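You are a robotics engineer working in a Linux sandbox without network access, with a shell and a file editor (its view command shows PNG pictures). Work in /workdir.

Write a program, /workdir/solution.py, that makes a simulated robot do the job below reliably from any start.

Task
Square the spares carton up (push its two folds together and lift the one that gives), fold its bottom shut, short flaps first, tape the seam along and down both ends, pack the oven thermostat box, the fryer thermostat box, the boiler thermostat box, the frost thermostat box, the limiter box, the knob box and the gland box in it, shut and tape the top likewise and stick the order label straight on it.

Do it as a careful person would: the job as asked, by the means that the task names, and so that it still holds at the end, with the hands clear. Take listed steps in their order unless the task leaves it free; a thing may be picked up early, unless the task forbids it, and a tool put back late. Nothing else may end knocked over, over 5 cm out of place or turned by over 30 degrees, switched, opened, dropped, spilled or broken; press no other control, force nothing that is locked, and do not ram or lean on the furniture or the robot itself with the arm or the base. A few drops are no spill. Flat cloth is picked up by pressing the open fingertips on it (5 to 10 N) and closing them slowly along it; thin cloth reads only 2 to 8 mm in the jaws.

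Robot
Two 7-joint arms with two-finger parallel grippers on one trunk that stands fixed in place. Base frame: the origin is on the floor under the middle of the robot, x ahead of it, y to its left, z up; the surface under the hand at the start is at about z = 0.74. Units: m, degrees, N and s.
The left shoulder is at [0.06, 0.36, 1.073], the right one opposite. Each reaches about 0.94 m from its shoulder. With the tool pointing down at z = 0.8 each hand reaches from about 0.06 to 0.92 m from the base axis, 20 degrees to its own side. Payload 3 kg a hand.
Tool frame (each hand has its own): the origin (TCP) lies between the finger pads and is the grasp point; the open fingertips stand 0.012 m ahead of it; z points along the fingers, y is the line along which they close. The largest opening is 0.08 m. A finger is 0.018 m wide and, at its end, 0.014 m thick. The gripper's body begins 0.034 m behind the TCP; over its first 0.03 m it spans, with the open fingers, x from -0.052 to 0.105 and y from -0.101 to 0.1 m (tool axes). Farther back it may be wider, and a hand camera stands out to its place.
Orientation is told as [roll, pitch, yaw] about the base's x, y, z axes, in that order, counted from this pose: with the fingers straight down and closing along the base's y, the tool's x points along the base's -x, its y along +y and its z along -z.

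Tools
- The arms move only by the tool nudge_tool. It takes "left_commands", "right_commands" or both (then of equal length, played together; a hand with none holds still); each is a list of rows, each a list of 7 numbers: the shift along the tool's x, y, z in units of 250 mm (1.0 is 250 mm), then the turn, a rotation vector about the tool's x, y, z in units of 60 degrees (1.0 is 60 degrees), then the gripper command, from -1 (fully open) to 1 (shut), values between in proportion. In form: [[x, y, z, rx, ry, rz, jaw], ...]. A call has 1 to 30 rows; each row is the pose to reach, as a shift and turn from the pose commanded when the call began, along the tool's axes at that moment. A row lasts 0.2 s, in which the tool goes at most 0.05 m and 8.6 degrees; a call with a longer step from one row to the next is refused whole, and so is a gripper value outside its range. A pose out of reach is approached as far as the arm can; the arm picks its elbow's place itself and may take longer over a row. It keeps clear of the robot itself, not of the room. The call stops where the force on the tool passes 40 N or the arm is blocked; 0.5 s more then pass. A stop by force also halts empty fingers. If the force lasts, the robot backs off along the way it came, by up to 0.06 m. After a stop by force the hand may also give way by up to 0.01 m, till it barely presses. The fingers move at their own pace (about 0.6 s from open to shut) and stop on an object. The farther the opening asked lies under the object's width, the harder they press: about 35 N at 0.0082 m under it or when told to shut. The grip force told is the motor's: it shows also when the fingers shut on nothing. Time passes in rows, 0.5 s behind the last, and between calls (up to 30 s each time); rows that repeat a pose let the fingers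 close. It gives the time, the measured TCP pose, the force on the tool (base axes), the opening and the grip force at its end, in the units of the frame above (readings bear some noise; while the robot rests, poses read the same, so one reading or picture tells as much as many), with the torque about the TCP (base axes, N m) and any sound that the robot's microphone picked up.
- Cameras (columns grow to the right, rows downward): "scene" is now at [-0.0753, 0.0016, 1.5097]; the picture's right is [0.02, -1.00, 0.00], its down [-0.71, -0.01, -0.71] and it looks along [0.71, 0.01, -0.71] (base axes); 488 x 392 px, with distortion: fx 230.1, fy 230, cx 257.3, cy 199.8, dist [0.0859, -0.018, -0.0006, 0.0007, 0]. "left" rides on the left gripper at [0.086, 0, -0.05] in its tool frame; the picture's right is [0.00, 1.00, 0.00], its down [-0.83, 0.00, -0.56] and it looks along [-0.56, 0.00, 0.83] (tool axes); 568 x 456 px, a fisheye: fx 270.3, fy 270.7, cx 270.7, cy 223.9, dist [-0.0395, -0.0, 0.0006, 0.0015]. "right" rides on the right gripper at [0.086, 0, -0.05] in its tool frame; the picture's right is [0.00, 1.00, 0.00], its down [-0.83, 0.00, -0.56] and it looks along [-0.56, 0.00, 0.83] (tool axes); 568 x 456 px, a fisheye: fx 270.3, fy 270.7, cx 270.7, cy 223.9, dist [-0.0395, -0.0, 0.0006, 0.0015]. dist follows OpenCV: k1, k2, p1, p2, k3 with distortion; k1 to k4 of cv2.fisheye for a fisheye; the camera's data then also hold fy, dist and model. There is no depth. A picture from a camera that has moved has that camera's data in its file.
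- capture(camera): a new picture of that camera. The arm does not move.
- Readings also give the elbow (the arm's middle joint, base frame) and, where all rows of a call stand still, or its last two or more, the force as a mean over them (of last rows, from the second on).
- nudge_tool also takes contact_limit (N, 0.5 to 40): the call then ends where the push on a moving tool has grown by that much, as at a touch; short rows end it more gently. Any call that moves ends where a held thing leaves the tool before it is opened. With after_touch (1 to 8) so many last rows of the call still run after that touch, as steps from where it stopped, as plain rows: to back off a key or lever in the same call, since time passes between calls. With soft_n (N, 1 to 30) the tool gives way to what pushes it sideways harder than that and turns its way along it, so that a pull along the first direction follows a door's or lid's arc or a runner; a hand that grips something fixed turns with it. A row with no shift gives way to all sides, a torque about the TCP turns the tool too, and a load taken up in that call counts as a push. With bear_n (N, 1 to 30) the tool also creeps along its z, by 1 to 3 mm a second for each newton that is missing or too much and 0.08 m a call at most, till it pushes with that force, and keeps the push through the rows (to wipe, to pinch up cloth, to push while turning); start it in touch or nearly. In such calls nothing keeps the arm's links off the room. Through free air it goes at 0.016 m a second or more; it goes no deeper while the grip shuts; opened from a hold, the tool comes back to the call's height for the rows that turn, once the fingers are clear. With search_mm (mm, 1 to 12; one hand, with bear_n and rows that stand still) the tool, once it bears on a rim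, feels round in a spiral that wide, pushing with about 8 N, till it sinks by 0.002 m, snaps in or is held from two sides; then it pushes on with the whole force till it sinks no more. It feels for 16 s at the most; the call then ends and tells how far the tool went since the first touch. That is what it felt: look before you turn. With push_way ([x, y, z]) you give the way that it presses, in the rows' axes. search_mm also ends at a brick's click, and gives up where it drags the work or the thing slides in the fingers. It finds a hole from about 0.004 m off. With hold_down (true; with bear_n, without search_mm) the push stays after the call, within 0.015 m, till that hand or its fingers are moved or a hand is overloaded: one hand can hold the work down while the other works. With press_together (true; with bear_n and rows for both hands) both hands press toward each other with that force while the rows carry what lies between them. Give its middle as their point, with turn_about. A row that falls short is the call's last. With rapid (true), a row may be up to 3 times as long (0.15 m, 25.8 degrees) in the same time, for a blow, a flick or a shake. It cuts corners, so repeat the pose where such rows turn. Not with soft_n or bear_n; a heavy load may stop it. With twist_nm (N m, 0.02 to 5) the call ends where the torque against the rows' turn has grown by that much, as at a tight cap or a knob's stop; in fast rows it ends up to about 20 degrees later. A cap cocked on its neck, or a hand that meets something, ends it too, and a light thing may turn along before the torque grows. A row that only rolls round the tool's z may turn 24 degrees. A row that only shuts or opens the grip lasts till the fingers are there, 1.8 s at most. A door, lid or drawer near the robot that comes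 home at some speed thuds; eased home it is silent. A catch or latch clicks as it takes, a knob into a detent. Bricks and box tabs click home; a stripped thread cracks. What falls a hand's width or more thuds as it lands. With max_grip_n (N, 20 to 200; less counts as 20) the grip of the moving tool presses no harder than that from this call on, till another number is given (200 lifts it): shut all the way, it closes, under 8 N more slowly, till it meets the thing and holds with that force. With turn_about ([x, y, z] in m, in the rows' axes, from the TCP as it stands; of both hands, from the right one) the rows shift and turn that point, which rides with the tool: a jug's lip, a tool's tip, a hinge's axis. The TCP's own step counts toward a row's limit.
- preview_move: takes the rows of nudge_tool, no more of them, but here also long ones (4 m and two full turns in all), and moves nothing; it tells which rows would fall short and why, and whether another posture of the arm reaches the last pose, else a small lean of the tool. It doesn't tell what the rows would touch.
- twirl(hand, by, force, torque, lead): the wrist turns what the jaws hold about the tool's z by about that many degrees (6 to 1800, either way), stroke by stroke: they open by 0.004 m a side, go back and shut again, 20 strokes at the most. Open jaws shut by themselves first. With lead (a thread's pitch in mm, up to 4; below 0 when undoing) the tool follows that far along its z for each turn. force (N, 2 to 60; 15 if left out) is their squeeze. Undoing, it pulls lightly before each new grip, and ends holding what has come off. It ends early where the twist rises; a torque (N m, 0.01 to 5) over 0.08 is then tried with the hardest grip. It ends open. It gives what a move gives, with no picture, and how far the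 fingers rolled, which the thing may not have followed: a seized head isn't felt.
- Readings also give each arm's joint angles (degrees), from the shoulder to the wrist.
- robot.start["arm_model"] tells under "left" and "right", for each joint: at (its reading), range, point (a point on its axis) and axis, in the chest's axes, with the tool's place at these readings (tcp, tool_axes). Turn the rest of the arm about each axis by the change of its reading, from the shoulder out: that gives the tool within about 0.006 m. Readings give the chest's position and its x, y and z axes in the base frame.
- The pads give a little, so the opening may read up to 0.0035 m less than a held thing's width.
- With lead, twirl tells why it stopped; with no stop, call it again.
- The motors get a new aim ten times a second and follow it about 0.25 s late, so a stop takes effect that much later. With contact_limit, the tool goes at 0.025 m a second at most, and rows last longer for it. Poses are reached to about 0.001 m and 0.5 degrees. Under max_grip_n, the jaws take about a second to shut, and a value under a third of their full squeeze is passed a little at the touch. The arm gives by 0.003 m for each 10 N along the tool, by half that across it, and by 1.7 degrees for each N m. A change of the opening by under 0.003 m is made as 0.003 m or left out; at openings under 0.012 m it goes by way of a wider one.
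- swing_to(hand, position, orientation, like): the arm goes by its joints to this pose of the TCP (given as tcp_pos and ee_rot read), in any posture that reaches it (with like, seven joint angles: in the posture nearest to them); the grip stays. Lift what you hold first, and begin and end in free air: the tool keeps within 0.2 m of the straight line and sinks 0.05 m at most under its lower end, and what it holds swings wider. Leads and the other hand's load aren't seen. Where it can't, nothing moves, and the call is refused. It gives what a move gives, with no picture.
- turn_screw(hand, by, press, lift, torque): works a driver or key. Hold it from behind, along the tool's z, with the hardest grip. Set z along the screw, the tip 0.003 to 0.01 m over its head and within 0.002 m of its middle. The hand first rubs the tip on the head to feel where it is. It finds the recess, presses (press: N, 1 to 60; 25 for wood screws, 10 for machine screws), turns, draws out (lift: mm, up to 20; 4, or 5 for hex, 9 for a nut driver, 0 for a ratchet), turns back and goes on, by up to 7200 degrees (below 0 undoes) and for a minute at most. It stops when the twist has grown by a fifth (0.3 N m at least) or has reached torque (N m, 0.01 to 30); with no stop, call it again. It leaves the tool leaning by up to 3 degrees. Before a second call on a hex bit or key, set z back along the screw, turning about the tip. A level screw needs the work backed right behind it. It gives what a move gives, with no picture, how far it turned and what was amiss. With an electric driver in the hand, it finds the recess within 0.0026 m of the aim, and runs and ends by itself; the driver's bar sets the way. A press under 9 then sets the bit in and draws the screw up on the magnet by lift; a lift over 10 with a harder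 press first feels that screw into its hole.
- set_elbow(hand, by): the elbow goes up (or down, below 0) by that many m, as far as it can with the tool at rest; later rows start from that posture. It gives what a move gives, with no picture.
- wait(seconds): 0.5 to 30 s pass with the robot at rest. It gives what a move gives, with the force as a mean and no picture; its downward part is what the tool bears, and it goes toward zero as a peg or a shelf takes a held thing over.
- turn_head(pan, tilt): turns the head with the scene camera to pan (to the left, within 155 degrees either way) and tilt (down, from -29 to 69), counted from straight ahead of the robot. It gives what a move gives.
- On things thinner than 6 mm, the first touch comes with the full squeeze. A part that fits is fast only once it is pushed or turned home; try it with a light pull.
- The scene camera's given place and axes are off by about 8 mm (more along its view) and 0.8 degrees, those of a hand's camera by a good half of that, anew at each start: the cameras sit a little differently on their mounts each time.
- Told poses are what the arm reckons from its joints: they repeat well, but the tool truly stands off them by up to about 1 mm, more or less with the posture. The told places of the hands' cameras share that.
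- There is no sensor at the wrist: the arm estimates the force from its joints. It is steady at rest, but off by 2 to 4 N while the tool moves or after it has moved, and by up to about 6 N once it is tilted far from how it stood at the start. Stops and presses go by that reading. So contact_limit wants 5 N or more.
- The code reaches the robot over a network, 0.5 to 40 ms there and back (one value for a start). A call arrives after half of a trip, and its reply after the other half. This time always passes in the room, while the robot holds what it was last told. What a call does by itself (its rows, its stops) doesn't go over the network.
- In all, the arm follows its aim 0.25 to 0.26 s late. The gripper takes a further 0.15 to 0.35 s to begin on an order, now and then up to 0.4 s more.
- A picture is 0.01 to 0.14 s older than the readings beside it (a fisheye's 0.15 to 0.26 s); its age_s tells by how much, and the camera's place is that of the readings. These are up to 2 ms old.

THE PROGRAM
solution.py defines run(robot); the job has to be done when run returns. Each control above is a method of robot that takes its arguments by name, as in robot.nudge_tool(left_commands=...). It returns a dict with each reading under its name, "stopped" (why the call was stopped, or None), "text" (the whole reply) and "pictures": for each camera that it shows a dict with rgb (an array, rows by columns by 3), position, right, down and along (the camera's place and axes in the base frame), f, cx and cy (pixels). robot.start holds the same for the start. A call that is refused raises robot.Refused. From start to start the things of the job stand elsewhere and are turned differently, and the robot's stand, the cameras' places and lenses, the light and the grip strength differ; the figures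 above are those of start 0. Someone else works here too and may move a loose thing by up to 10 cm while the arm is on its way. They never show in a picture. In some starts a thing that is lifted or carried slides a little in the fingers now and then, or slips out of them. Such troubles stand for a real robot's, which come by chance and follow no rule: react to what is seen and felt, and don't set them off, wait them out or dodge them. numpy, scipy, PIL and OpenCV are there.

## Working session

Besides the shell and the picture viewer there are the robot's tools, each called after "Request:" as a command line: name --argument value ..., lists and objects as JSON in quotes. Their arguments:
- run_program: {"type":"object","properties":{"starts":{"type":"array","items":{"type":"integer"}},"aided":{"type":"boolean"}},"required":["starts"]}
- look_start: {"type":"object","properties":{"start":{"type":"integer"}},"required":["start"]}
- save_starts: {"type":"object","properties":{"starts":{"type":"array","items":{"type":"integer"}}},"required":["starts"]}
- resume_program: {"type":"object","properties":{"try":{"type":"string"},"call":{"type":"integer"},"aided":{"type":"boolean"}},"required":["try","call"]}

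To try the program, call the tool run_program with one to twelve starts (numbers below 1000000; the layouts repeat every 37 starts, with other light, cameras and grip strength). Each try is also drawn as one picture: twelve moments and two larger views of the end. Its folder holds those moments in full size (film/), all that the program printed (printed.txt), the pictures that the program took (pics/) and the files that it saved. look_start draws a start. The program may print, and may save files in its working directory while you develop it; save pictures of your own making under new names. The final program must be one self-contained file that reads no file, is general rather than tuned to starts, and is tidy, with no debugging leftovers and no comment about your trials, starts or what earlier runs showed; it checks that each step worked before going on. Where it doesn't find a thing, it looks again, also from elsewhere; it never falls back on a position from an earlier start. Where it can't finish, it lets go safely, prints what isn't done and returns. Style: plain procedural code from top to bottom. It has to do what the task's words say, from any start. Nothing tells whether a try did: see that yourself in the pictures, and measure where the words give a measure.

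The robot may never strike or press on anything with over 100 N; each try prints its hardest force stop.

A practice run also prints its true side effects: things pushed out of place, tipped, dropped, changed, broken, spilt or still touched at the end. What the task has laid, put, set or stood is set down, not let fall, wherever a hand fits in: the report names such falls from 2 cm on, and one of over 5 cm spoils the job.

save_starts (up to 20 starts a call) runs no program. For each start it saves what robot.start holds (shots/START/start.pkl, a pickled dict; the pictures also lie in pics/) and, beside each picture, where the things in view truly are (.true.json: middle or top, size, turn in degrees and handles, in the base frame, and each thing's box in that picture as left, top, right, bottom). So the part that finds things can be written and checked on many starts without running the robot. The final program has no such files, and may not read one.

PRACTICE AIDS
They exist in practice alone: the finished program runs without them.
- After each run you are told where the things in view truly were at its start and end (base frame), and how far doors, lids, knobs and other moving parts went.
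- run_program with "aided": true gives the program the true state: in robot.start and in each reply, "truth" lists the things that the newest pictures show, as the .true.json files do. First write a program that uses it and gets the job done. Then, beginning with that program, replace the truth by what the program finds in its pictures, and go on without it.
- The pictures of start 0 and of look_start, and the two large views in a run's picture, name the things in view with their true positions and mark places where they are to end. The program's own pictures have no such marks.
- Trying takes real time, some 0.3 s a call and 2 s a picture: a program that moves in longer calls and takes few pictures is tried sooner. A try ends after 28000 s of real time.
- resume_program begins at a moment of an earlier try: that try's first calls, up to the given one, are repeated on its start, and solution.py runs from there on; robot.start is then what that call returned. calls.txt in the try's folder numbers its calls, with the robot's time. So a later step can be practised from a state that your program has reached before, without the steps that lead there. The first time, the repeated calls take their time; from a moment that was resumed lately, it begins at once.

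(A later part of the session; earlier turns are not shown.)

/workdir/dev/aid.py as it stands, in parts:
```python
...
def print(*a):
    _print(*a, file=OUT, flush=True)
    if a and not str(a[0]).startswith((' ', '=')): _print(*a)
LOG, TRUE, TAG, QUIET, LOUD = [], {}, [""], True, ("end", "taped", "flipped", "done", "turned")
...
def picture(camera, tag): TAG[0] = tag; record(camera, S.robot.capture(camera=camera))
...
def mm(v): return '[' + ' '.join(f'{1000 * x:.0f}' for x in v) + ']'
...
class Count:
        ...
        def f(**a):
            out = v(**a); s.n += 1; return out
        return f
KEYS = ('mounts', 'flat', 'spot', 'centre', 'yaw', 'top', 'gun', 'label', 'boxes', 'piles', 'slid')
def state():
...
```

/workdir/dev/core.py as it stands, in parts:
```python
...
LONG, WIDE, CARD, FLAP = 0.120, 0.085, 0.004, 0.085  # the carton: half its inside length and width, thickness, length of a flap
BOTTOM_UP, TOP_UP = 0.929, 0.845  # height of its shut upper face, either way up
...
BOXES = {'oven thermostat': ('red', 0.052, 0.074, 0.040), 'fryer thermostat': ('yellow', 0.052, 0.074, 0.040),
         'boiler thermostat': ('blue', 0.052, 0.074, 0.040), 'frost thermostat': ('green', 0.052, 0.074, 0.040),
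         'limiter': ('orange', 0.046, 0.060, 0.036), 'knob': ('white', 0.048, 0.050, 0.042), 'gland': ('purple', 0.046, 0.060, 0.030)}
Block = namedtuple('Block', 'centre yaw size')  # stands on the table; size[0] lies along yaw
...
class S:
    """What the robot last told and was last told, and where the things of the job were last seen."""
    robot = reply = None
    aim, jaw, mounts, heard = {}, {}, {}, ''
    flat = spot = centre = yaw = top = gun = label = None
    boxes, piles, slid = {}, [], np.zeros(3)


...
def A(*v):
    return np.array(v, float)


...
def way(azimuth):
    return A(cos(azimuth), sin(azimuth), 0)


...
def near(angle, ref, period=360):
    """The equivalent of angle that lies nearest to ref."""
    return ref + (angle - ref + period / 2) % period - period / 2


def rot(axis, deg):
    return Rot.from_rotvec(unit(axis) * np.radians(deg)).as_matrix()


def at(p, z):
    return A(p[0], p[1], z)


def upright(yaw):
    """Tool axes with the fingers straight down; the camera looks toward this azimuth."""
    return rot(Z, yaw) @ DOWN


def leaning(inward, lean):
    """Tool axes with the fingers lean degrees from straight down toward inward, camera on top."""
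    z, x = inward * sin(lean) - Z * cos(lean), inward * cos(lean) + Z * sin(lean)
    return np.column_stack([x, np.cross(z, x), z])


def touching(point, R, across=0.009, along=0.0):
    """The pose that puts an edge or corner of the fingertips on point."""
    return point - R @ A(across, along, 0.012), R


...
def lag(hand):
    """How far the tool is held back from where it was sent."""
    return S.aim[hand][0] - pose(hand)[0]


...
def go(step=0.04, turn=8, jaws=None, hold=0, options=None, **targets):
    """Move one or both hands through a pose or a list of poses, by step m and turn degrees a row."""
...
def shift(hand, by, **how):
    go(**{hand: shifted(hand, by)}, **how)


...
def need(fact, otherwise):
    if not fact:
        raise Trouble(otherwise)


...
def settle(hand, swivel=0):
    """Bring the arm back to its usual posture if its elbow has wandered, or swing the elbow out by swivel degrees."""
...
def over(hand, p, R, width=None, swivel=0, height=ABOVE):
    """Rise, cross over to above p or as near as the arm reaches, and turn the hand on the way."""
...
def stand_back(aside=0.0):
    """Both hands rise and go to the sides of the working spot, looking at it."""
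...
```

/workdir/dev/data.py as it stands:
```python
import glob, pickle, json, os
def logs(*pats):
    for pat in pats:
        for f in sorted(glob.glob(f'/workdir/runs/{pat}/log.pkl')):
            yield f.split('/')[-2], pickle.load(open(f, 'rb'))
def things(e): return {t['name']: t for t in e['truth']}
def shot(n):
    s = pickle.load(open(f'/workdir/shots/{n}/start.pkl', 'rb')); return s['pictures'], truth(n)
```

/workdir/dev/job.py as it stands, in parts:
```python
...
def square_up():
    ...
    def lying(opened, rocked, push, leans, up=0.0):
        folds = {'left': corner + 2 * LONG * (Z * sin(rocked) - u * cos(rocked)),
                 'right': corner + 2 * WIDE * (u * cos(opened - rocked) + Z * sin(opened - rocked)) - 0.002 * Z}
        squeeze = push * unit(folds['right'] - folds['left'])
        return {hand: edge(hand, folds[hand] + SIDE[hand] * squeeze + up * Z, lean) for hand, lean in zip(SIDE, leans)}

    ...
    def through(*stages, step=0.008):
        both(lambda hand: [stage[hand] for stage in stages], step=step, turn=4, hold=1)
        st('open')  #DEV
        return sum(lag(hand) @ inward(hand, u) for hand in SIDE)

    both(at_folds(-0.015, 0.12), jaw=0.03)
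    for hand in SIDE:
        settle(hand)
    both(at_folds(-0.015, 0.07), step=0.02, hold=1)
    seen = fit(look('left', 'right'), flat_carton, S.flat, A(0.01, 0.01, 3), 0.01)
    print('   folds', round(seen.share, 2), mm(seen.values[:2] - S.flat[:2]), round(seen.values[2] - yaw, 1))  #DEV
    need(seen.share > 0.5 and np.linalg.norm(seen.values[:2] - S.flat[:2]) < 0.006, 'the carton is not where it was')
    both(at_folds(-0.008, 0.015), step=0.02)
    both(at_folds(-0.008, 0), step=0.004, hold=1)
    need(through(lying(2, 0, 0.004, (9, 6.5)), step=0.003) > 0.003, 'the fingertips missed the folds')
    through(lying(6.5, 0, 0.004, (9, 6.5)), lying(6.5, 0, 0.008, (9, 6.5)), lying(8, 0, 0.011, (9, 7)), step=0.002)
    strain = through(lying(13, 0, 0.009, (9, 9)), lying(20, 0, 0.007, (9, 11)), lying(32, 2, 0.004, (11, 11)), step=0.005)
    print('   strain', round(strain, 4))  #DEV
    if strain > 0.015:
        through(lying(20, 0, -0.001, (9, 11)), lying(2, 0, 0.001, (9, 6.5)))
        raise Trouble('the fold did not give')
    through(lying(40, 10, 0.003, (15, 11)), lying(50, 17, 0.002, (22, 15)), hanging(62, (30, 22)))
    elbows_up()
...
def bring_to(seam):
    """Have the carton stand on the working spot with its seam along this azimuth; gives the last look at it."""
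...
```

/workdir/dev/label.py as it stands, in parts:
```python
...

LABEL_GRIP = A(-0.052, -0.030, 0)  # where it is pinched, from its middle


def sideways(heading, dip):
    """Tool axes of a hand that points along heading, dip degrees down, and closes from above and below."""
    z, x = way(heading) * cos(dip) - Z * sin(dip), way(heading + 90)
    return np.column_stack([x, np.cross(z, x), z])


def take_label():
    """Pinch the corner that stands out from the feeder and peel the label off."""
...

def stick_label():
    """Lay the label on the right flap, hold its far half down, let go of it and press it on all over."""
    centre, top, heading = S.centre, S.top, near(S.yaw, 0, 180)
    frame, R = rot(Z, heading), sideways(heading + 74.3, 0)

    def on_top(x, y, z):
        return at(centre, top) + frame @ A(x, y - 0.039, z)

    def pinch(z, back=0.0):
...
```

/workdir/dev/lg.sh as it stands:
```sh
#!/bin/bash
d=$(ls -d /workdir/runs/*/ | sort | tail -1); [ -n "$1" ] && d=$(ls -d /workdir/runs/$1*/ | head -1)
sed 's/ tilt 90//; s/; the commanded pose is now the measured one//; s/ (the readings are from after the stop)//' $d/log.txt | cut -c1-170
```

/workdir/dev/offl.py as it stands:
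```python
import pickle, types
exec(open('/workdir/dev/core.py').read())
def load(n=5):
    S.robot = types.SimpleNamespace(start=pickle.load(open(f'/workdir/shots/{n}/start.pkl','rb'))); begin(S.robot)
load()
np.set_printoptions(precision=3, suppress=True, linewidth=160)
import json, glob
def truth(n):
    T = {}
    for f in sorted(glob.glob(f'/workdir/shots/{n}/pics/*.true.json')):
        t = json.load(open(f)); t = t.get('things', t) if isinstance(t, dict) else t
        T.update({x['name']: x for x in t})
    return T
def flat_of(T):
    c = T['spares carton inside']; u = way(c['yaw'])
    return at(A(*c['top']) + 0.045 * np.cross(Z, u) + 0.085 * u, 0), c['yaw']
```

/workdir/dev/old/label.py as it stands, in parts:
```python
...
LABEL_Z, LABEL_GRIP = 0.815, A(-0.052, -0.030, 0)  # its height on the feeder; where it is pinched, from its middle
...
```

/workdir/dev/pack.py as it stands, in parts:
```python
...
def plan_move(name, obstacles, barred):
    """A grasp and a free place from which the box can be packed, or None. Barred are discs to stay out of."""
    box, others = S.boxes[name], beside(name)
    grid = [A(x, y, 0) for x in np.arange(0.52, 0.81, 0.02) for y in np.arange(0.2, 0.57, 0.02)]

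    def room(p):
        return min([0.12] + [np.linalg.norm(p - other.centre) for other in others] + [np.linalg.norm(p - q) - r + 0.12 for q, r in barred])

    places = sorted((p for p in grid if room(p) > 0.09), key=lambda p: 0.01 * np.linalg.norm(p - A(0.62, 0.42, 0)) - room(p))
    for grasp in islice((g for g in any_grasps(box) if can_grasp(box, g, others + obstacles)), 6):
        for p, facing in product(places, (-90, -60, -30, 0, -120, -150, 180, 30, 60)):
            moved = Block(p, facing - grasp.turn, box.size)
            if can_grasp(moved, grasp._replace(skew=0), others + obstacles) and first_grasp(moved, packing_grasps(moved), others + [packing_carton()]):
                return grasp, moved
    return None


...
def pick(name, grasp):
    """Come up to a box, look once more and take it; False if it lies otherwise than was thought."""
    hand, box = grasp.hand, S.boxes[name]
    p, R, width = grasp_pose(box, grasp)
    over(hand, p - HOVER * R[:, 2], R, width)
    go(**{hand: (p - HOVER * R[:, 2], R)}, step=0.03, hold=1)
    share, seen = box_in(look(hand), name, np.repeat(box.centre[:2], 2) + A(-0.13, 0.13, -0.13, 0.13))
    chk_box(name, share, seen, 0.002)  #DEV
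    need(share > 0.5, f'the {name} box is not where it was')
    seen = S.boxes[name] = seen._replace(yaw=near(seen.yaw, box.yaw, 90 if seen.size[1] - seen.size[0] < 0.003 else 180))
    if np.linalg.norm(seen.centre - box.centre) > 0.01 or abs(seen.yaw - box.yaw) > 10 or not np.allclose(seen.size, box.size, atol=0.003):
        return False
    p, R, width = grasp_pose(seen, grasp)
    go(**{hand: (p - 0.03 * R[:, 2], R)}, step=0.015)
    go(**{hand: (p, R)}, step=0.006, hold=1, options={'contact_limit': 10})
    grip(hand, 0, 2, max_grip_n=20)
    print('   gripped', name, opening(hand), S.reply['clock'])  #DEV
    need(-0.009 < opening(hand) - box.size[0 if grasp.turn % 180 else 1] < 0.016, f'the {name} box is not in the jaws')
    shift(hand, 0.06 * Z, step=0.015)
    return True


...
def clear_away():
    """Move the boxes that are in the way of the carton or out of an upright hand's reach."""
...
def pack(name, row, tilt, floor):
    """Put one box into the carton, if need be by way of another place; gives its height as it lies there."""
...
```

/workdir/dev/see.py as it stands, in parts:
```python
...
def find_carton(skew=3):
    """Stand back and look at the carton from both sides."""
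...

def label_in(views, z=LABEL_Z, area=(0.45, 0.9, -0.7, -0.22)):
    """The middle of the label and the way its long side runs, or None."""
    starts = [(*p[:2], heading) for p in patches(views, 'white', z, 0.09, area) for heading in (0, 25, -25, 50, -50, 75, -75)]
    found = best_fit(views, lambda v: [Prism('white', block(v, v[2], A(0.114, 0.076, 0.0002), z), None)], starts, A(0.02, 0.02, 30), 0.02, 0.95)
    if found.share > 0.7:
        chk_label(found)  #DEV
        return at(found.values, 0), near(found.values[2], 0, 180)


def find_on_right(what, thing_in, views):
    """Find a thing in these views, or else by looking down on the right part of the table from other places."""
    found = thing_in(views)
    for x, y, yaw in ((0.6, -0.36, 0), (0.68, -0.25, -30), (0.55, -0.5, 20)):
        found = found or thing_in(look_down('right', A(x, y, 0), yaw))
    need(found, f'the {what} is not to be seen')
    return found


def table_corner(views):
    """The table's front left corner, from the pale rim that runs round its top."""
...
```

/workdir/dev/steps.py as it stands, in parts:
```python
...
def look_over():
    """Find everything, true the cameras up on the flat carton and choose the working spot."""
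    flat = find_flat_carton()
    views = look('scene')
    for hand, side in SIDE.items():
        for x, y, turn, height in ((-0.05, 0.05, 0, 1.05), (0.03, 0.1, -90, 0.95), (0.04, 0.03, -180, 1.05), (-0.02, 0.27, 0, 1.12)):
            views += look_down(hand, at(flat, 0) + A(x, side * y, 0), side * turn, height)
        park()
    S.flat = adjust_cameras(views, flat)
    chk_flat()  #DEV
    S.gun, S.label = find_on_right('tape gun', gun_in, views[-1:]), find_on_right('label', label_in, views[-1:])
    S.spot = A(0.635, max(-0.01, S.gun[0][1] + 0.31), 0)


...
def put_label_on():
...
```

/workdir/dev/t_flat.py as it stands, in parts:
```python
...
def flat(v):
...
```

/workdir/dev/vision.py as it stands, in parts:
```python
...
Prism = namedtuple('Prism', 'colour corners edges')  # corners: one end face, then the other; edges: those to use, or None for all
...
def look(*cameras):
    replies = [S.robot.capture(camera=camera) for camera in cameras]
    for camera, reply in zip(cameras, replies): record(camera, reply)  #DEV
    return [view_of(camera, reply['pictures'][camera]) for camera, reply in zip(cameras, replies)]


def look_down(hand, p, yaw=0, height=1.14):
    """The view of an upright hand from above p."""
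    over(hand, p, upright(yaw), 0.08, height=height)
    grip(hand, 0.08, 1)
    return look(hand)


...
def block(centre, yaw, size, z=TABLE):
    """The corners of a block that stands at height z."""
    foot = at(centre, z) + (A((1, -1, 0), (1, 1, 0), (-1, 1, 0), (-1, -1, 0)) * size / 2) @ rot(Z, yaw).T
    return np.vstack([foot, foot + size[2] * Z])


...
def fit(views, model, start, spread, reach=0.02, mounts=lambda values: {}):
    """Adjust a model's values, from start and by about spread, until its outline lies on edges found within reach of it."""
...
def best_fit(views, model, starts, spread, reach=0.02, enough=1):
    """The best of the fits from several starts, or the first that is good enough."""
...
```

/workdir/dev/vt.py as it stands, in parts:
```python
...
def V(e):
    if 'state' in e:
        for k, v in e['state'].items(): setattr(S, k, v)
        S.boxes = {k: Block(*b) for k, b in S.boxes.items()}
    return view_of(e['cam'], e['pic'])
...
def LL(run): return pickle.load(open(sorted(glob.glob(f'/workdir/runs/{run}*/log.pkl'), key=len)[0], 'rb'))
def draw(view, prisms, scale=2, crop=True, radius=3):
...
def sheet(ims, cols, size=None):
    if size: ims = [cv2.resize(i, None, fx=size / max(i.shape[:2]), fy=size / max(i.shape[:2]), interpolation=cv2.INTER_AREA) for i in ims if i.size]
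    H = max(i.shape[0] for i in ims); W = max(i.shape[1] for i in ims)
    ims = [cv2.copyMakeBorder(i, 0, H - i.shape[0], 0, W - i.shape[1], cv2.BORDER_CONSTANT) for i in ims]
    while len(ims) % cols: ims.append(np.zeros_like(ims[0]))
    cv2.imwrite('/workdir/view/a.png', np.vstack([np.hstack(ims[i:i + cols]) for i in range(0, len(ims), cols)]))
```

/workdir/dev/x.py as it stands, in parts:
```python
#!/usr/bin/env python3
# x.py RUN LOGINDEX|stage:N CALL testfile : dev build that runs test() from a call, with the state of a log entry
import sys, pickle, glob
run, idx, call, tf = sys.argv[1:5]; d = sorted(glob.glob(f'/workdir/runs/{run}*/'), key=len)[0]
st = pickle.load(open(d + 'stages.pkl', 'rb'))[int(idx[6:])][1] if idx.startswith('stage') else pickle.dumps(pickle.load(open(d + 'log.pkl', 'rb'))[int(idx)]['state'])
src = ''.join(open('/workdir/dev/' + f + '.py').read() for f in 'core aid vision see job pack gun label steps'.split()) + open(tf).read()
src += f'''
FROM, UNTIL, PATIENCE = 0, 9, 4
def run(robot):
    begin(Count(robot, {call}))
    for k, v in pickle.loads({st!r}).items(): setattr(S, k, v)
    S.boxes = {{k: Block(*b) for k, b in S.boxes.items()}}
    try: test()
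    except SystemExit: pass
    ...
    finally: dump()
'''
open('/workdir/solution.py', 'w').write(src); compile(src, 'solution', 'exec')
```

View /workdir/view/a.png

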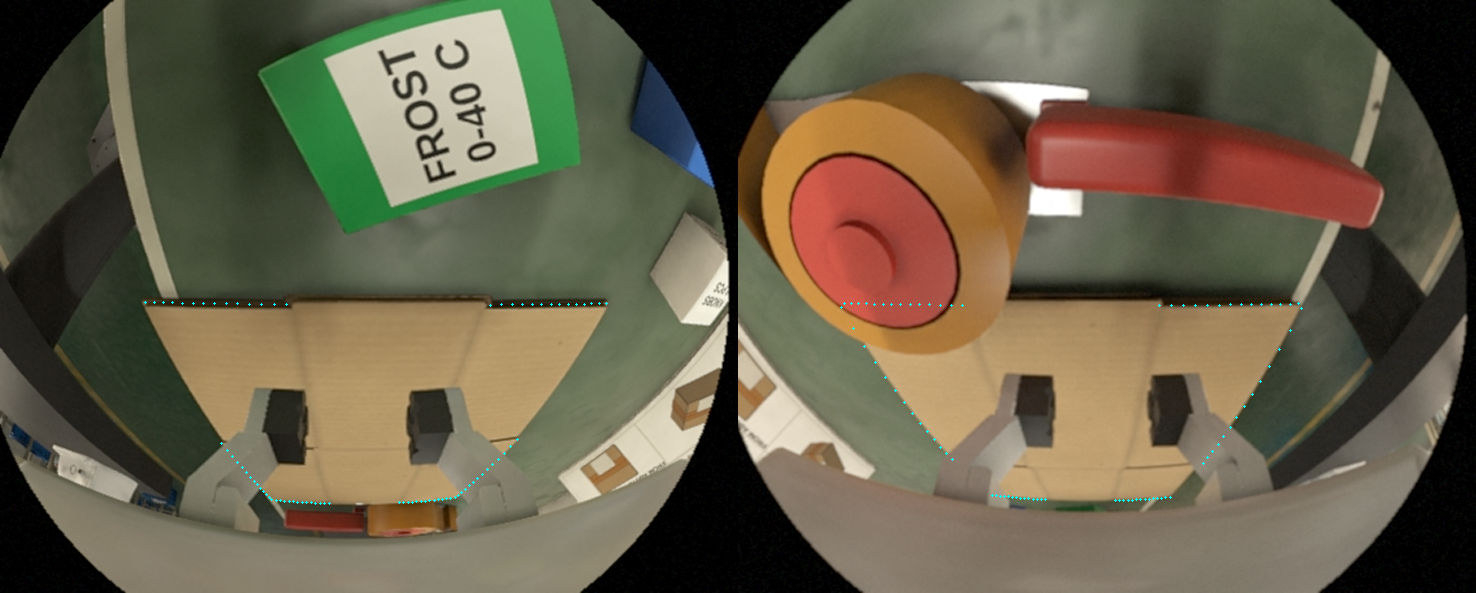

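```bash
cd /workdir/dev; cat > sub.py <<'E'
def sub(f, a, b):
    s = open(f).read(); assert s.count(a) == 1, (f, a, s.count(a)); open(f, 'w').write(s.replace(a, b))
E
python3 - <<'E'
from sub import sub
sub('core.py', "flat = spot = centre", "corner = flat = spot = centre")
sub('aid.py', "KEYS = ('mounts',", "KEYS = ('mounts', 'corner',")
sub('steps.py', "    S.gun, S.label = find_on_right(", "    S.corner = table_corner(views)\n    print('   corner', mm(S.corner))  #DEV\n    S.gun, S.label = find_on_right(")
sub('pack.py', "for x in np.arange(0.52, 0.81, 0.02) for y in np.arange(0.2, 0.57, 0.02)]", "for x in np.arange(S.corner[0] + 0.06, 0.82, 0.02) for y in np.arange(S.corner[1] - 0.06, 0.2, -0.02)]")
sub('job.py', "need(through(lying(2, 0, 0.004, (9, 6.5)), step=0.003) > 0.003, 'the fingertips missed the folds')", "strain = through(lying(2, 0, 0.004, (9, 6.5)), step=0.003)\n    print('   touch', round(strain, 4))  #DEV\n    need(strain > 0.0015, 'the fingertips missed the folds')")
E
cat > t_t.py <<'E'
exec(open('vt.py').read())
for run, L in logs('09[25]_*'):
    vs=[V(e) for e in L if e['tag']=='square_up'][:2]; out=[]
    for d in ((0,0),(0.015,0),(0.04,0),(-0.07,0),(0,0.015),(0,-0.04),(0,0.07),(0.04,0.04)):
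        st=S.flat+A(*d,0); f=fit(vs,flat_carton,st,A(0.01,0.01,3),0.01); out.append(f'{f.share:.2f}/{1000*np.linalg.norm(f.values[:2]-st[:2]):.0f}')
    print(run,*out)
E
python3 t_t.py
cat > p3.py <<'E'
exec(open('vt.py').read())
import sys
C=pickle.load(open('corners.pkl','rb'))
def transfer(name, grasp, put, *where):
    moves.append(name[:3]+('R' if grasp.hand=='right' else '')+(f'{grasp.lean}' if abs(grasp.lean)>20 else '')) if put is set_down else None
    if put is set_down: S.boxes[name]=where[0]
    else: del S.boxes[name]
for n in (map(int,sys.argv[1:]) if sys.argv[1:] else range(37)):
    load(n); T=truth(n); S.corner=C[n]
    if any(k+' box' not in T for k in BOXES) or 'red tape gun' not in T: print(n,'(partly hidden)',[k for k in BOXES if k+' box' not in T])
    m,yaw=flat_of(T); S.flat=A(*m[:2],yaw); g=T.get('red tape gun'); gy=(g['centre'][1]-0.017) if g else -0.32
    S.spot=A(0.635,max(-0.01,gy+0.31),0); S.boxes={k:Block(at(T[k+' box']['centre'],0),T[k+' box']['yaw'],BOXES[k][1:]) for k in BOXES if k+' box' in T}
    moves=[]; t=time.time(); clear_away(); left=[k for k,b in S.boxes.items() if np.linalg.norm(b.centre-S.spot)<0.245]; moves.append('|')
    S.top=TOP_UP; S.centre=S.spot
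    try:
        for k in list(S.boxes): pack(k,0,0,0)
    except Trouble as e: moves.append(str(e))
    print(n,*moves,'INWAY' if left else '',left or '',f'{time.time()-t:.0f}s',flush=True)
E
(python3 p3.py $(seq 0 18) > /tmp/a.txt 2>&1 & python3 p3.py $(seq 19 36) > /tmp/b.txt 2>&1; wait); cat /tmp/a.txt /tmp/b.txt
```

```text
092_start14 0.62/3 0.61/16 0.23/6 0.19/3 0.30/1 0.32/10 0.19/5 0.03/7
095_start1 0.55/3 0.52/18 0.01/4 0.00/0 0.29/7 0.32/20 0.18/20 0.01/2
095_start2 0.55/8 0.46/19 0.26/8 0.15/10 0.39/5 0.24/4 0.15/2 0.06/0
095_start4 0.60/4 0.61/17 0.20/4 0.20/11 0.31/2 0.31/10 0.21/6 0.06/6
095_start6 0.61/4 0.61/16 0.12/11 0.20/2 0.32/14 0.27/2 0.23/2 0.06/2
0 (partly hidden) []
0 |   2s
1 (partly hidden) []
1 lim |   3s
2 (partly hidden) []
2 |   1s
3 (partly hidden) []
3 boi kno |   2s
4 (partly hidden) []
4 fry kno28 |   2s
5 boi kno lim28 |   4s
6 (partly hidden) []
6 fro fry gla |   3s
7 (partly hidden) []
7 kno28 lim-28 |   2s
8 (partly hidden) []
8 |   2s
9 fro gla fry |   4s
10 fry |   2s
11 (partly hidden) []
11 fry gla lim-28 |   2s
12 (partly hidden) []
12 boiR-45 fry-28 gla-45 |   4s
13 fry28 |   2s
14 boi28 fry |   2s
15 (partly hidden) []
15 fry ove kno-28 boi |   2s
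16 (partly hidden) []
16 fry-45 |   3s
17 |   1s
18 (partly hidden) []
18 gla28 |   2s
19 (partly hidden) []
19 gla |   2s
20 fry lim |   2s
21 (partly hidden) []
21 boi-28 |   2s
22 (partly hidden) []
22 fry |   2s
23 fro kno |   3s
24 kno28 fry gla-45 |   4s
25 (partly hidden) []
25 kno boi28 |   2s
26 fry boi |   4s
27 |   2s
28 (partly hidden) []
28 gla-28 fry |   2s
29 (partly hidden) []
29 lim boi fro28 |   4s
30 (partly hidden) []
30 ove |   1s
31 (partly hidden) []
31 |   1s
32 (partly hidden) []
32 fro gla lim |   2s
33 (partly hidden) []
33 gla fry |   2s
34 (partly hidden) []
34 ove gla kno |   3s
35 (partly hidden) []
35 fry28 ove gla lim |   2s
36 (partly hidden) []
36 |   2s
```

```bash
cd /workdir/dev; python3 - <<'E'
from sub import sub
sub('job.py', "need(seen.share > 0.5 and np.linalg.norm(seen.values[:2] - S.flat[:2]) < 0.006,", "need(seen.share > 0.42 and np.linalg.norm(seen.values[:2] - S.flat[:2]) < 0.012,")
E
python3 lv.py 095_start1 0.85 3 r/label\ up,r/label\ over,r/label\ laid,l/put_label,final
```

```text
/workdir/runs/095_start1/ (776, 1449, 3)
```

View /workdir/view/a.png

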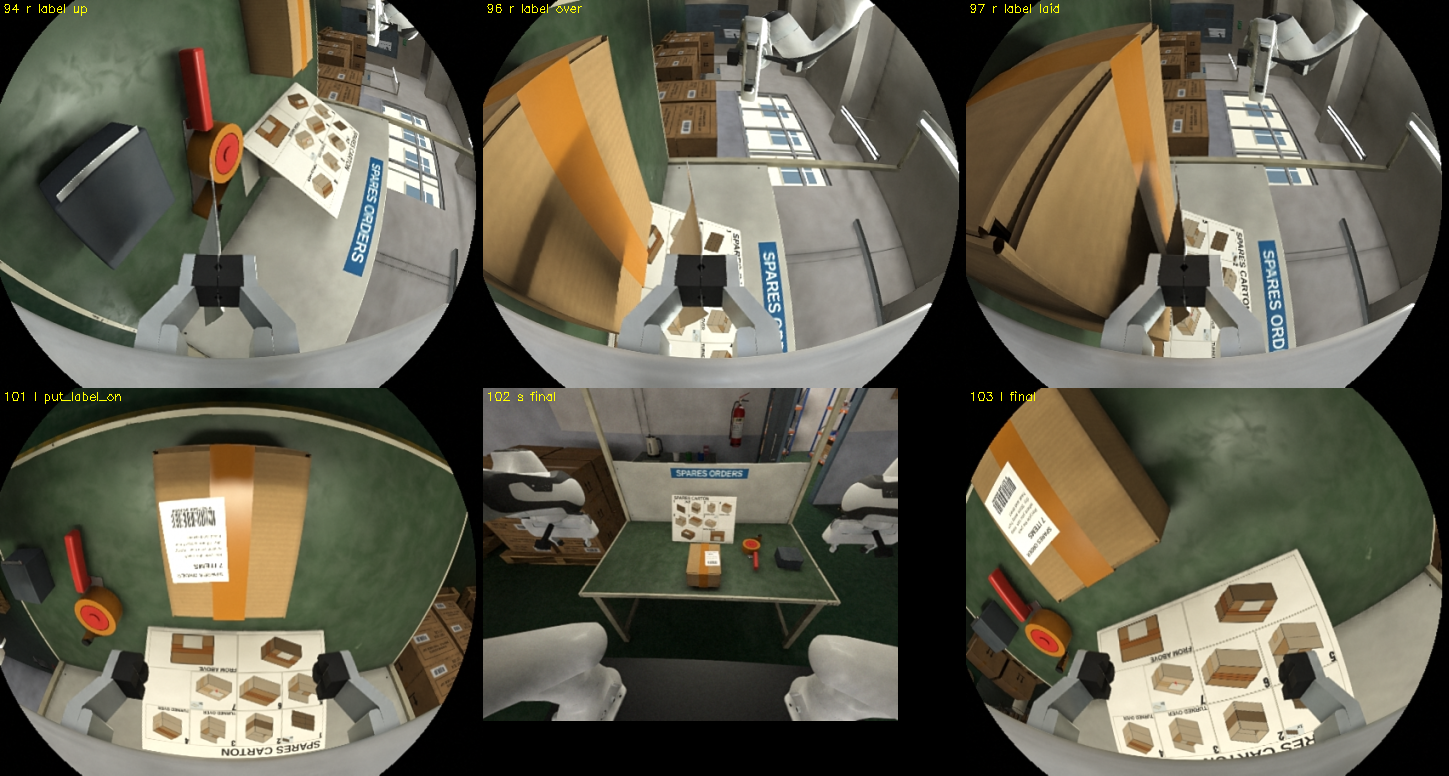

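```bash
cd /workdir/dev; cat > t1.py <<'E'
def lb(tag):
    if tag in ('in','shut','up','pressed','open','out','dabbed'):
        TRUE.clear(); picture('scene', tag); t = TRUE.get('order label'); print(tag, t and (mm(t['centre'] - S.centre), t['yaw'], t['tilt']), S.heard); S.heard = ''
def test():
    bring_to(0); take_label()
    centre, top, heading = S.centre, S.top, near(S.yaw, 0, 180)
    frame, R = rot(Z, heading), sideways(heading + 74.3, 0)
    def on_top(x, y, z): return at(centre, top) + frame @ A(x, y - 0.039, z)
    def pinch(z, back=0.0): return on_top(*LABEL_GRIP[:2], z) - back * R[:, 2], R
    go(right=[(at(S.aim['right'][0], 1.0), S.aim['right'][1]), pinch(1.0 - top, 0.12)])
    settle('right')
    go(right=pinch(0.08), step=0.03)
    over('left', on_top(0.05, 0.03, 0), upright(heading), height=1.06)
    for z in (0.08, 0.05, 0.035, 0.022, 0.05):
        S.heard = ''; go(right=pinch(z), step=0.005, hold=2); v = look('left'); print(z, S.heard)
        for dz in (0.01, 0.02): label_in(v, top + z - dz, np.repeat(centre[:2], 2) + A(-0.1, 0.1, -0.1, 0.1))
        t = TRUE.get('order label'); print(t and (mm(t['centre'] - S.centre), t['yaw'], t['tilt']), S.yaw)
    stand_back() if 0 else go(left=(A(0.6, 0.3, 1.06), S.aim['left'][1]))
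    stick_label()
    label_in(look_down('left', S.centre - 0.04 * X, 0, 1.05), S.top, np.repeat(centre[:2], 2) + A(-0.1, 0.1, -0.1, 0.1))
E
./lg.sh 095_start1 | grep "== 8"; ./x.py 095_start1 stage:8 $(./lg.sh 095_start1 | grep "== 8" | awk '{print $(NF-2)}') t1.py
```

```text
== 8 stick the label on call 411 t 808
```

Request:
resume_program --try "095_start1" --call 411 --aided true

```text
start 1: the program ran to its end; ended at 903 s after 55 calls; force stops 0; side effects: none; picture: runs/096_start1/film.png
truly, at the start (base frame, m): oven thermostat box middle [0.566, 0.392, 0.76], turned -21.0 degrees; spares carton inside top [0.656, 0.184, 0.828], turned -108.0 degrees; fryer thermostat box middle [0.628, 0.489, 0.76], turned 101.0 degrees; boiler thermostat box middle [0.868, 0.384, 0.76], turned -124.0 degrees; frost thermostat box middle [0.523, 0.247, 0.76], turned -39.0 degrees; limiter box middle [0.859, 0.478, 0.758], turned 11.0 degrees; knob box middle [0.744, 0.503, 0.761], turned 112.0 degrees; gland box middle [0.733, 0.402, 0.755], turned -115.0 degrees; order label middle [0.691, -0.477, 0.815], turned -93.0 degrees; spares carton back wall middle [0.645, 0.009, 0.752], turned to 178.0 degrees (shut 90.0, open 0.0); spares carton back bottom flap middle [0.556, 0.038, 0.752], turned to 0.0 degrees (shut 90.0, open 0.0); spares carton right bottom flap middle [0.549, 0.004, 0.745], turned to -0.0 degrees (shut 90.0, open 0.0); spares carton back top flap middle [0.734, -0.021, 0.752], turned to 0.0 degrees (shut 90.0, open 0.0); spares carton front bottom flap middle [0.61, 0.199, 0.742], turned to 0.0 degrees (shut 90.0, open 0.0); spares carton left wall middle [0.71, 0.203, 0.749], turned to 2.0 degrees (shut 90.0, open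 0.0); spares carton front top flap middle [0.788, 0.14, 0.742], turned to 0.0 degrees (shut 90.0, open 0.0)
truly, at the end (base frame, m): spares carton middle [0.636, 0.102, 0.792], turned 0.0 degrees; order label middle [0.632, -0.028, 0.845], turned -87.0 degrees; spares carton left top flap middle [0.556, 0.015, 0.839], turned to 89.9 degrees (shut 90.0, open 0.0); spares carton back top flap middle [0.635, -0.029, 0.843], turned to 90.1 degrees (shut 90.0, open 0.0); spares carton front top flap middle [0.635, 0.059, 0.843], turned to 90.2 degrees (shut 90.0, open 0.0); spares carton back wall middle [0.634, -0.072, 0.792], turned to 90.0 degrees (shut 90.0, open 0.0); spares carton left wall middle [0.513, 0.016, 0.792], turned to 90.0 degrees (shut 90.0, open 0.0); spares carton right wall middle [0.757, 0.014, 0.792], turned to 90.0 degrees (shut 90.0, open 0.0); red tape gun middle [0.786, -0.284, 0.769], turned -8.0 degrees; label feeder middle [0.717, -0.478, 0.777], turned -93.0 degrees
truly, parts that move: spares carton back wall turns from 90 (shut) to 0 (open) degrees: 178 at the start, 45 to 178 on the way, 90 at the end; spares carton back bottom flap turns from 90 (shut) to 0 (open) degrees: 0 at the start, 0 to 90.3 on the way, 90 at the end; spares carton right bottom flap turns from 90 (shut) to 0 (open) degrees: -0 at the start, -0 to 99.4 on the way, 89.7 at the end; spares carton back top flap turns from 90 (shut) to 0 (open) degrees: 0 at the start, -24.3 to 90.3 on the way, 90.1 at the end; spares carton front bottom flap turns from 90 (shut) to 0 (open) degrees: 0 at the start, 0 to 90.3 on the way, 90 at the end; spares carton left wall turns from 90 (shut) to 0 (open) degrees: 2 at the start, 2 to 135 on the way, 90 at the end; spares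 carton front top flap turns from 90 (shut) to 0 (open) degrees: 0 at the start, -24.7 to 90.3 on the way, 90.2 at the end; spares carton left bottom flap turns from 90 (shut) to 0 (open) degrees: 0 at the start, 0 to 99 on the way, 89.7 at the end
in ('[57 -491 815]', -93.0, 0) 
shut ('[57 -491 822]', -93.0, 0) 
up ('[71 -503 932]', -87.0, 44) 
0.08 
('[0 -38 910]', -89.0, 21) 359.1973345944203
0.05 
('[0 -39 879]', -89.0, 21) 359.1973345944203
0.035 
('[0 -39 865]', -89.0, 21) 359.1973345944203
0.022 
('[2 -37 858]', -89.0, 15) 359.1973345944203
0.05 
('[0 -39 880]', -89.0, 20) 359.1973345944203
pressed ('[0 -39 859]', -89.0, 32) 
open ('[3 -41 861]', -87.0, 4) 
out ('[-2 -42 846]', -87.0, 4) 
dabbed ('[-2 -42 845]', -87.0, 0) 
dabbed ('[-2 -42 845]', -87.0, 0)
```

```bash
cd /workdir/dev; ./lg.sh; python3 lv.py 096 1.5 3 l/test 130,30,430,300
```

```text
   carton [-1 -0] -0.8 sk0 1.00 err [-1 -1] -0.8
   label [690 -477] -3.4 0.98 err [-1 -0] -0.4
in ('[57 -491 815]', -93.0, 0) 
shut ('[57 -491 822]', -93.0, 0) 
up ('[71 -503 932]', -87.0, 44) 
0.08 
('[0 -38 910]', -89.0, 21) 359.1973345944203
0.05 
('[0 -39 879]', -89.0, 21) 359.1973345944203
0.035 
('[0 -39 865]', -89.0, 21) 359.1973345944203
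0.022 
('[2 -37 858]', -89.0, 15) 359.1973345944203
0.05 
('[0 -39 880]', -89.0, 20) 359.1973345944203
pressed ('[0 -39 859]', -89.0, 32) 
open ('[3 -41 861]', -87.0, 4) 
out ('[-2 -42 846]', -87.0, 4) 
dabbed ('[-2 -42 845]', -87.0, 0) 
dabbed ('[-2 -42 845]', -87.0, 0) 
   label [633 -27] 2.8 1.00 err [1 1] -0.2
/workdir/runs/096_start1/ (810, 1350, 3)
```

View /workdir/view/a.png

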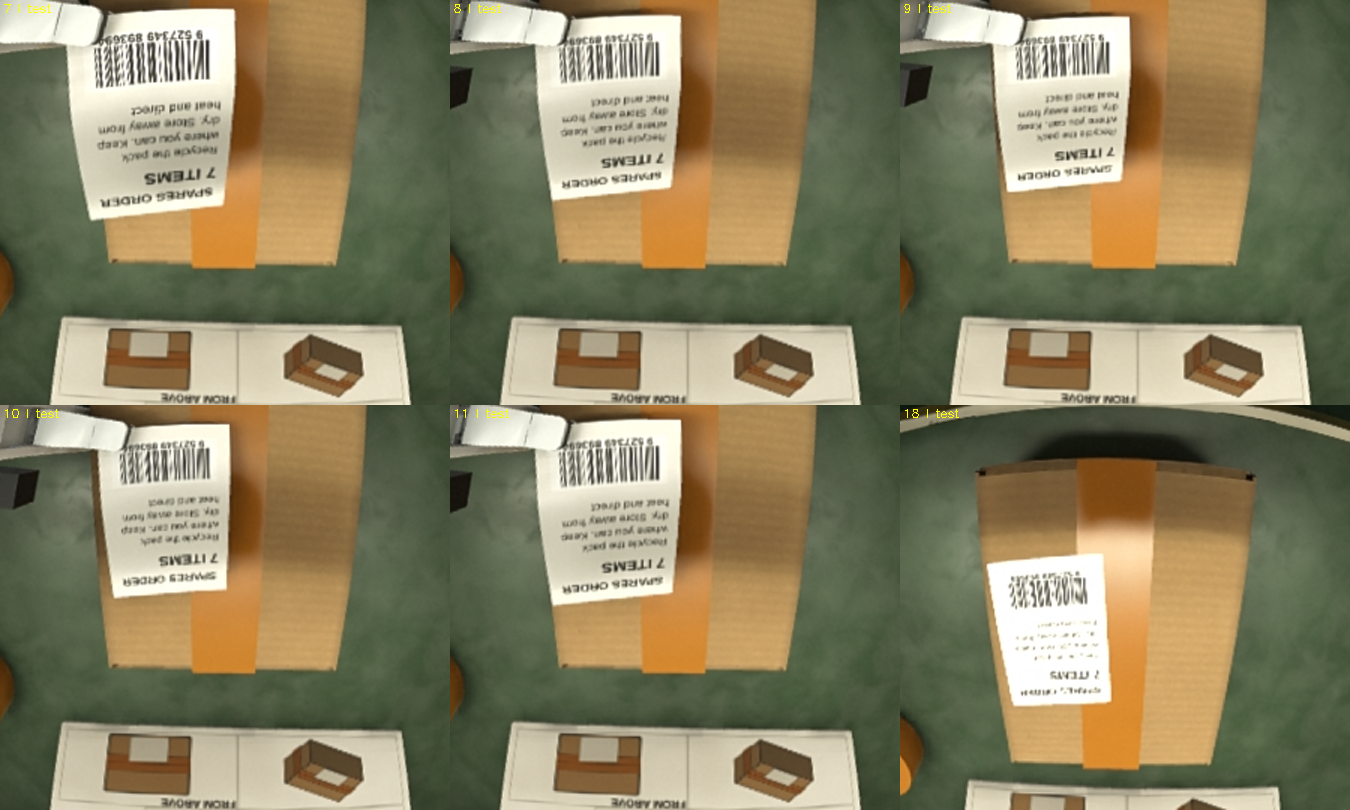

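```bash
cd /workdir/dev; cat > t_t.py <<'E'
exec(open('vt.py').read())
L=LL('096'); ims=[]
for i,z0,rise in ((10,0.003,0.018),(10,0.006,0.016),(10,0.003,0.022),(9,0.008,0.028)):
    v=V(L[i])
    def model(q):
        c=block(q,q[2],A(0.112,0.076,0.0002),S.top+z0); c[[2,3,6,7],2]+=rise
        return [Prism('white',c,None)]
    f=fit([v],model,(*(S.centre[:2]+A(0,-0.039)),0),A(0.02,0.02,30),0.02); print(mm(f.values[:2]-S.centre[:2]),f.values[2],f.share); ims.append(draw(v,model(f.values),3))
sheet(ims,4)
E
python3 t_t.py
```

```text
[3.0 -37.1] 0.06908755107925639 0.6881720430107527
[2.9 -37.0] -0.18838567501975584 0.8842105263157894
[3.3 -36.9] -0.2542319360961908 0.8617021276595744
[2.2 -38.3] -2.239574961055732 0.7291666666666666
```

View /workdir/view/a.png

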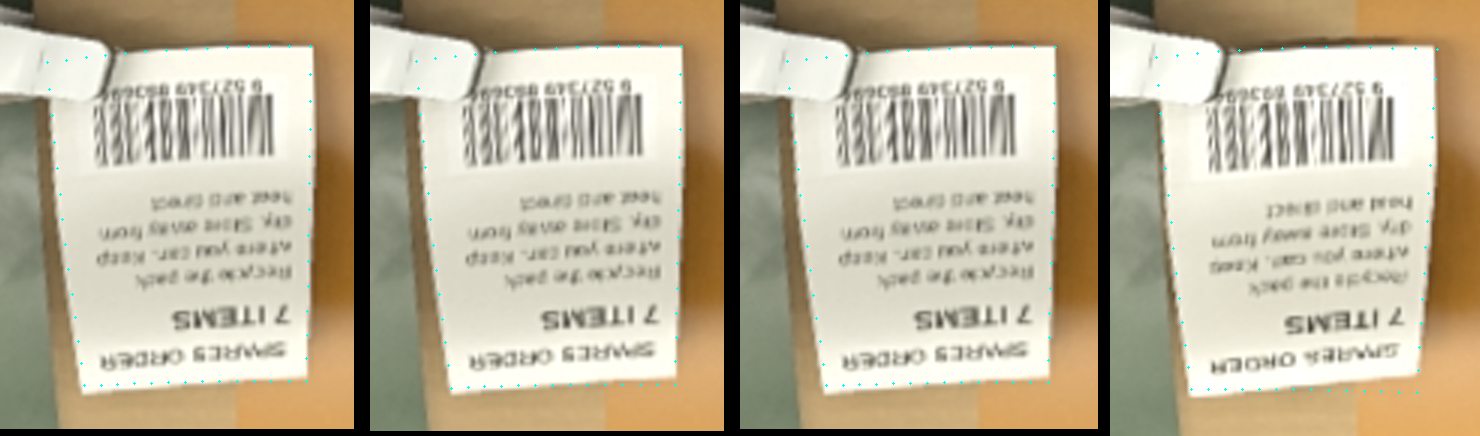

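```bash
cd /workdir/dev; python3 - <<'E'
from sub import sub
sub('see.py', '''def label_in(views, z=LABEL_Z, area=(0.45, 0.9, -0.7, -0.22)):
    """The middle of the label and the way its long side runs, or None."""
''', '''def label_in(views, z=LABEL_Z, area=(0.45, 0.9, -0.7, -0.22), raised=0.0):
    """The middle of the label and the way its long side runs, or None. Its near end may be raised."""
    def sheet(v):
        return [Prism('white', block(v, v[2], A(0.114 - raised / 8, 0.076, 0.0002), z) + raised * np.outer([0, 0, 1, 1] * 2, Z), None)]

''')
sub('see.py', '''best_fit(views, lambda v: [Prism('white', block(v, v[2], A(0.114, 0.076, 0.0002), z), None)], starts, A(0.02, 0.02, 30), 0.02, 0.95)
    if found.share > 0.7:''', '''best_fit(views, sheet, starts, A(0.02, 0.02, 30), 0.02, 0.95)
    if found.share > (0.55 if raised else 0.7):''')
sub('see.py', '''def find_on_right(''', '''def around(p, reach):
    return np.repeat(p[:2], 2) + reach * A(-1, 1, -1, 1)


def find_on_right(''')
sub('pack.py', "np.repeat(box.centre[:2], 2) + A(-0.13, 0.13, -0.13, 0.13)", "around(box.centre, 0.13)")
s = open('label.py').read(); a = s.index('def stick_label')
s = s[:a] + '''def on_flap_middle(x, y, z):
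    """A point counted from the middle of the right top flap, x along the seam."""
    return at(S.centre, S.top) + rot(Z, near(S.yaw, 0, 180)) @ A(x, y - WIDE / 2, z)


def lay_label():
    """Lower the label until its far end lies on the right flap; lift and turn it until it is seen to lie straight."""
    heading, target = near(S.yaw, 0, 180), on_flap_middle(0.004, 0.005, 0)
    p, R = on_flap_middle(0, 0.004, 0.022) + rot(Z, heading) @ LABEL_GRIP, sideways(heading + 74, 0)
    go(right=[(at(S.aim['right'][0], 1.0), S.aim['right'][1]), (at(p - 0.12 * R[:, 2], 1.0), R)])
    settle('right')
    go(right=(p + 0.05 * Z, R), step=0.03)
    over('left', on_flap_middle(0.05, 0.03, 0), upright(heading), height=1.06)
    for _ in range(4):
        go(right=[(p + 0.03 * Z, R), (p, R)], step=0.005, hold=2)
        seen = label_in(look('left'), S.top + 0.006, around(target, 0.08), 0.016)
        need(seen, 'the label is not in the fingers')
        print('   laid', mm(seen[0] - target), round(seen[1] - heading, 1))  #DEV
        if abs(heading + LABEL_TURN - seen[1]) < 1.5 and np.linalg.norm((target - seen[0])[:2]) < 0.005:
            return
        shift('right', 0.03 * Z, step=0.005)
        turn = rot(Z, heading + LABEL_TURN - seen[1])
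        p, R = at(target + turn @ (p - seen[0]), p[2]), turn @ R
    go(right=[(p + 0.03 * Z, R), (p, R)], step=0.005, hold=2)


def stick_label():
    """Hold the label's far half down, let go of it and press it on all over."""
    (p, R), heading = S.aim['right'], near(S.yaw, 0, 180)
    P = leaning(way(heading - 90), 25)

    def thumb(z):
        return touching(on_flap_middle(HOLD[0], 0.013, z), P, -0.009)

    go(left=[(on_flap_middle(0.03, 0.1, 0.2), S.aim['left'][1]), thumb(0.1)], jaws={'left': HOLD[1]})
    settle('left')
    go(left=thumb(0.02), step=0.02)
    go(left=thumb(-0.003), step=0.005, hold=1)
    lb('pressed')  #DEV
    go(right=(p + 0.006 * Z, R), jaws={'right': 0.02}, hold=3)
    lb('open')  #DEV
    go(right=(p + 0.008 * Z - 0.036 * R[:, 2], R), step=0.004)
    lb('out')  #DEV
    go(right=[(p + up * Z - back * R[:, 2], R) for up, back in ((0.04, 0.06), (0.14, 0.16))], step=0.03)
    shift('left', 0.03 * Z, step=0.01)
    go(left=(on_flap_middle(0.046, 0, 0.04), upright(heading)))
    for width, direction in ((0, -1), (0.04, 1)):
        dabs = product(direction * np.linspace(-0.044, 0.044, 5), (0.02, 0.016, 0.012, 0.009, 0.009, 0.02, 0.02))
        go(left=[(on_flap_middle(x, 0, z), upright(heading)) for x, z in dabs], jaws={'left': width}, step=0.024)
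        lb('dabbed')  #DEV
'''
s = s.replace("# where it is pinched, from its middle\n", "# where it is pinched, from its middle\nLABEL_TURN, HOLD = 0, (0.03, 0.025)\n")
open('label.py', 'w').write(s)
sub('steps.py', '''    bring_to(0)
    take_label()
    stick_label()
    find_carton()
    area = np.repeat(S.centre[:2], 2) + A(-0.1, 0.1, -0.1, 0.1)
    label = label_in(look_down('left', S.centre - 0.04 * X, 0, 1.05), S.top, area)
''', '''    bring_to(0)
    take_label()
    lay_label()
    stick_label()
    find_carton()
    label = label_in(look_down('left', S.centre - 0.04 * X, 0, 1.05), S.top, around(S.centre, 0.1))
''')
E
cat > t1.py <<'E'
def lb(tag):
    if tag in ('pressed','open','out','dabbed'):
        TRUE.clear(); picture('scene', tag); picture('left', tag); t = TRUE.get('order label'); print(tag, t and (mm(t['centre'] - S.centre), t['yaw'], t['tilt']), S.heard, mm(lag('left'))); S.heard = ''
def test():
    put_label_on()
E
./x.py 095_start1 stage:8 411 t1.py
```

```text
(no output)
```

Request:
resume_program --try "095_start1" --call 411 --aided true

```text
start 1: the program ran to its end; ended at 900 s after 48 calls; force stops 0; side effects: none; picture: runs/097_start1/film.png
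truly, at the start (base frame, m): oven thermostat box middle [0.566, 0.392, 0.76], turned -21.0 degrees; spares carton inside top [0.656, 0.184, 0.828], turned -108.0 degrees; fryer thermostat box middle [0.628, 0.489, 0.76], turned 101.0 degrees; boiler thermostat box middle [0.868, 0.384, 0.76], turned -124.0 degrees; frost thermostat box middle [0.523, 0.247, 0.76], turned -39.0 degrees; limiter box middle [0.859, 0.478, 0.758], turned 11.0 degrees; knob box middle [0.744, 0.503, 0.761], turned 112.0 degrees; gland box middle [0.733, 0.402, 0.755], turned -115.0 degrees; order label middle [0.691, -0.477, 0.815], turned -93.0 degrees; spares carton back wall middle [0.645, 0.009, 0.752], turned to 178.0 degrees (shut 90.0, open 0.0); spares carton back bottom flap middle [0.556, 0.038, 0.752], turned to 0.0 degrees (shut 90.0, open 0.0); spares carton right bottom flap middle [0.549, 0.004, 0.745], turned to -0.0 degrees (shut 90.0, open 0.0); spares carton back top flap middle [0.734, -0.021, 0.752], turned to 0.0 degrees (shut 90.0, open 0.0); spares carton front bottom flap middle [0.61, 0.199, 0.742], turned to 0.0 degrees (shut 90.0, open 0.0); spares carton left wall middle [0.71, 0.203, 0.749], turned to 2.0 degrees (shut 90.0, open 0.0); spares carton front top flap middle [0.788, 0.14, 0.742], turned to 0.0 degrees (shut 90.0, open 0.0)
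truly, at the end (base frame, m): spares carton middle [0.636, 0.102, 0.792], turned 0.0 degrees; order label middle [0.633, -0.028, 0.845], turned -90.0 degrees; label feeder middle [0.717, -0.478, 0.777], turned -93.0 degrees
truly, parts that move: spares carton back wall turns from 90 (shut) to 0 (open) degrees: 178 at the start, 90 to 178 on the way, 90 at the end; spares carton back bottom flap turns from 90 (shut) to 0 (open) degrees: 0 at the start, 0 to 0 on the way, 0 at the end; spares carton right bottom flap turns from 90 (shut) to 0 (open) degrees: -0 at the start, -0 to -0 on the way, -0 at the end; spares carton back top flap turns from 90 (shut) to 0 (open) degrees: 0 at the start, 0 to 90.2 on the way, 90.1 at the end; spares carton front bottom flap turns from 90 (shut) to 0 (open) degrees: 0 at the start, 0 to 0 on the way, 0 at the end; spares carton left wall turns from 90 (shut) to 0 (open) degrees: 2 at the start, 2 to 90 on the way, 90 at the end; spares carton front top flap turns from 90 (shut) to 0 (open) degrees: 0 at the start, 0 to 90.3 on the way, 90.2 at the end; spares carton right top flap turns from 90 (shut) to 0 (open) degrees: 90 at the start, 89.9 to 90 on the way, 89.9 at the end
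pressed ('[0 -40 861]', -90.0, 31)  [-1 1 -7]
open ('[5 -42 861]', -90.0, 3)  [-1 0 -3]
out ('[-1 -42 846]', -90.0, 2)  [-1 0 -3]
dabbed ('[-1 -42 846]', -90.0, 0)  [-1 0 -1]
dabbed ('[-1 -42 845]', -90.0, 0)  [-1 0 -0]
The label lies 0.2 degrees off the seam.
```

```bash
cd /workdir/dev; ./lg.sh | grep "^ "
```

```text
   carton [-1 -0] -0.7 sk0 1.00 err [-2 -0] -0.7
   label [690 -477] -3.5 0.98 err [-1 -0] -0.5
   label [636 -23] -1.6 0.89 err [1 1] -1.6
   laid [-1 0 -845] -0.8
   carton [-1 1] -0.3 sk-0 0.99 err [-2 0] -0.3
   label [634 -27] -0.0 1.00 err [1 1] -0.0
```

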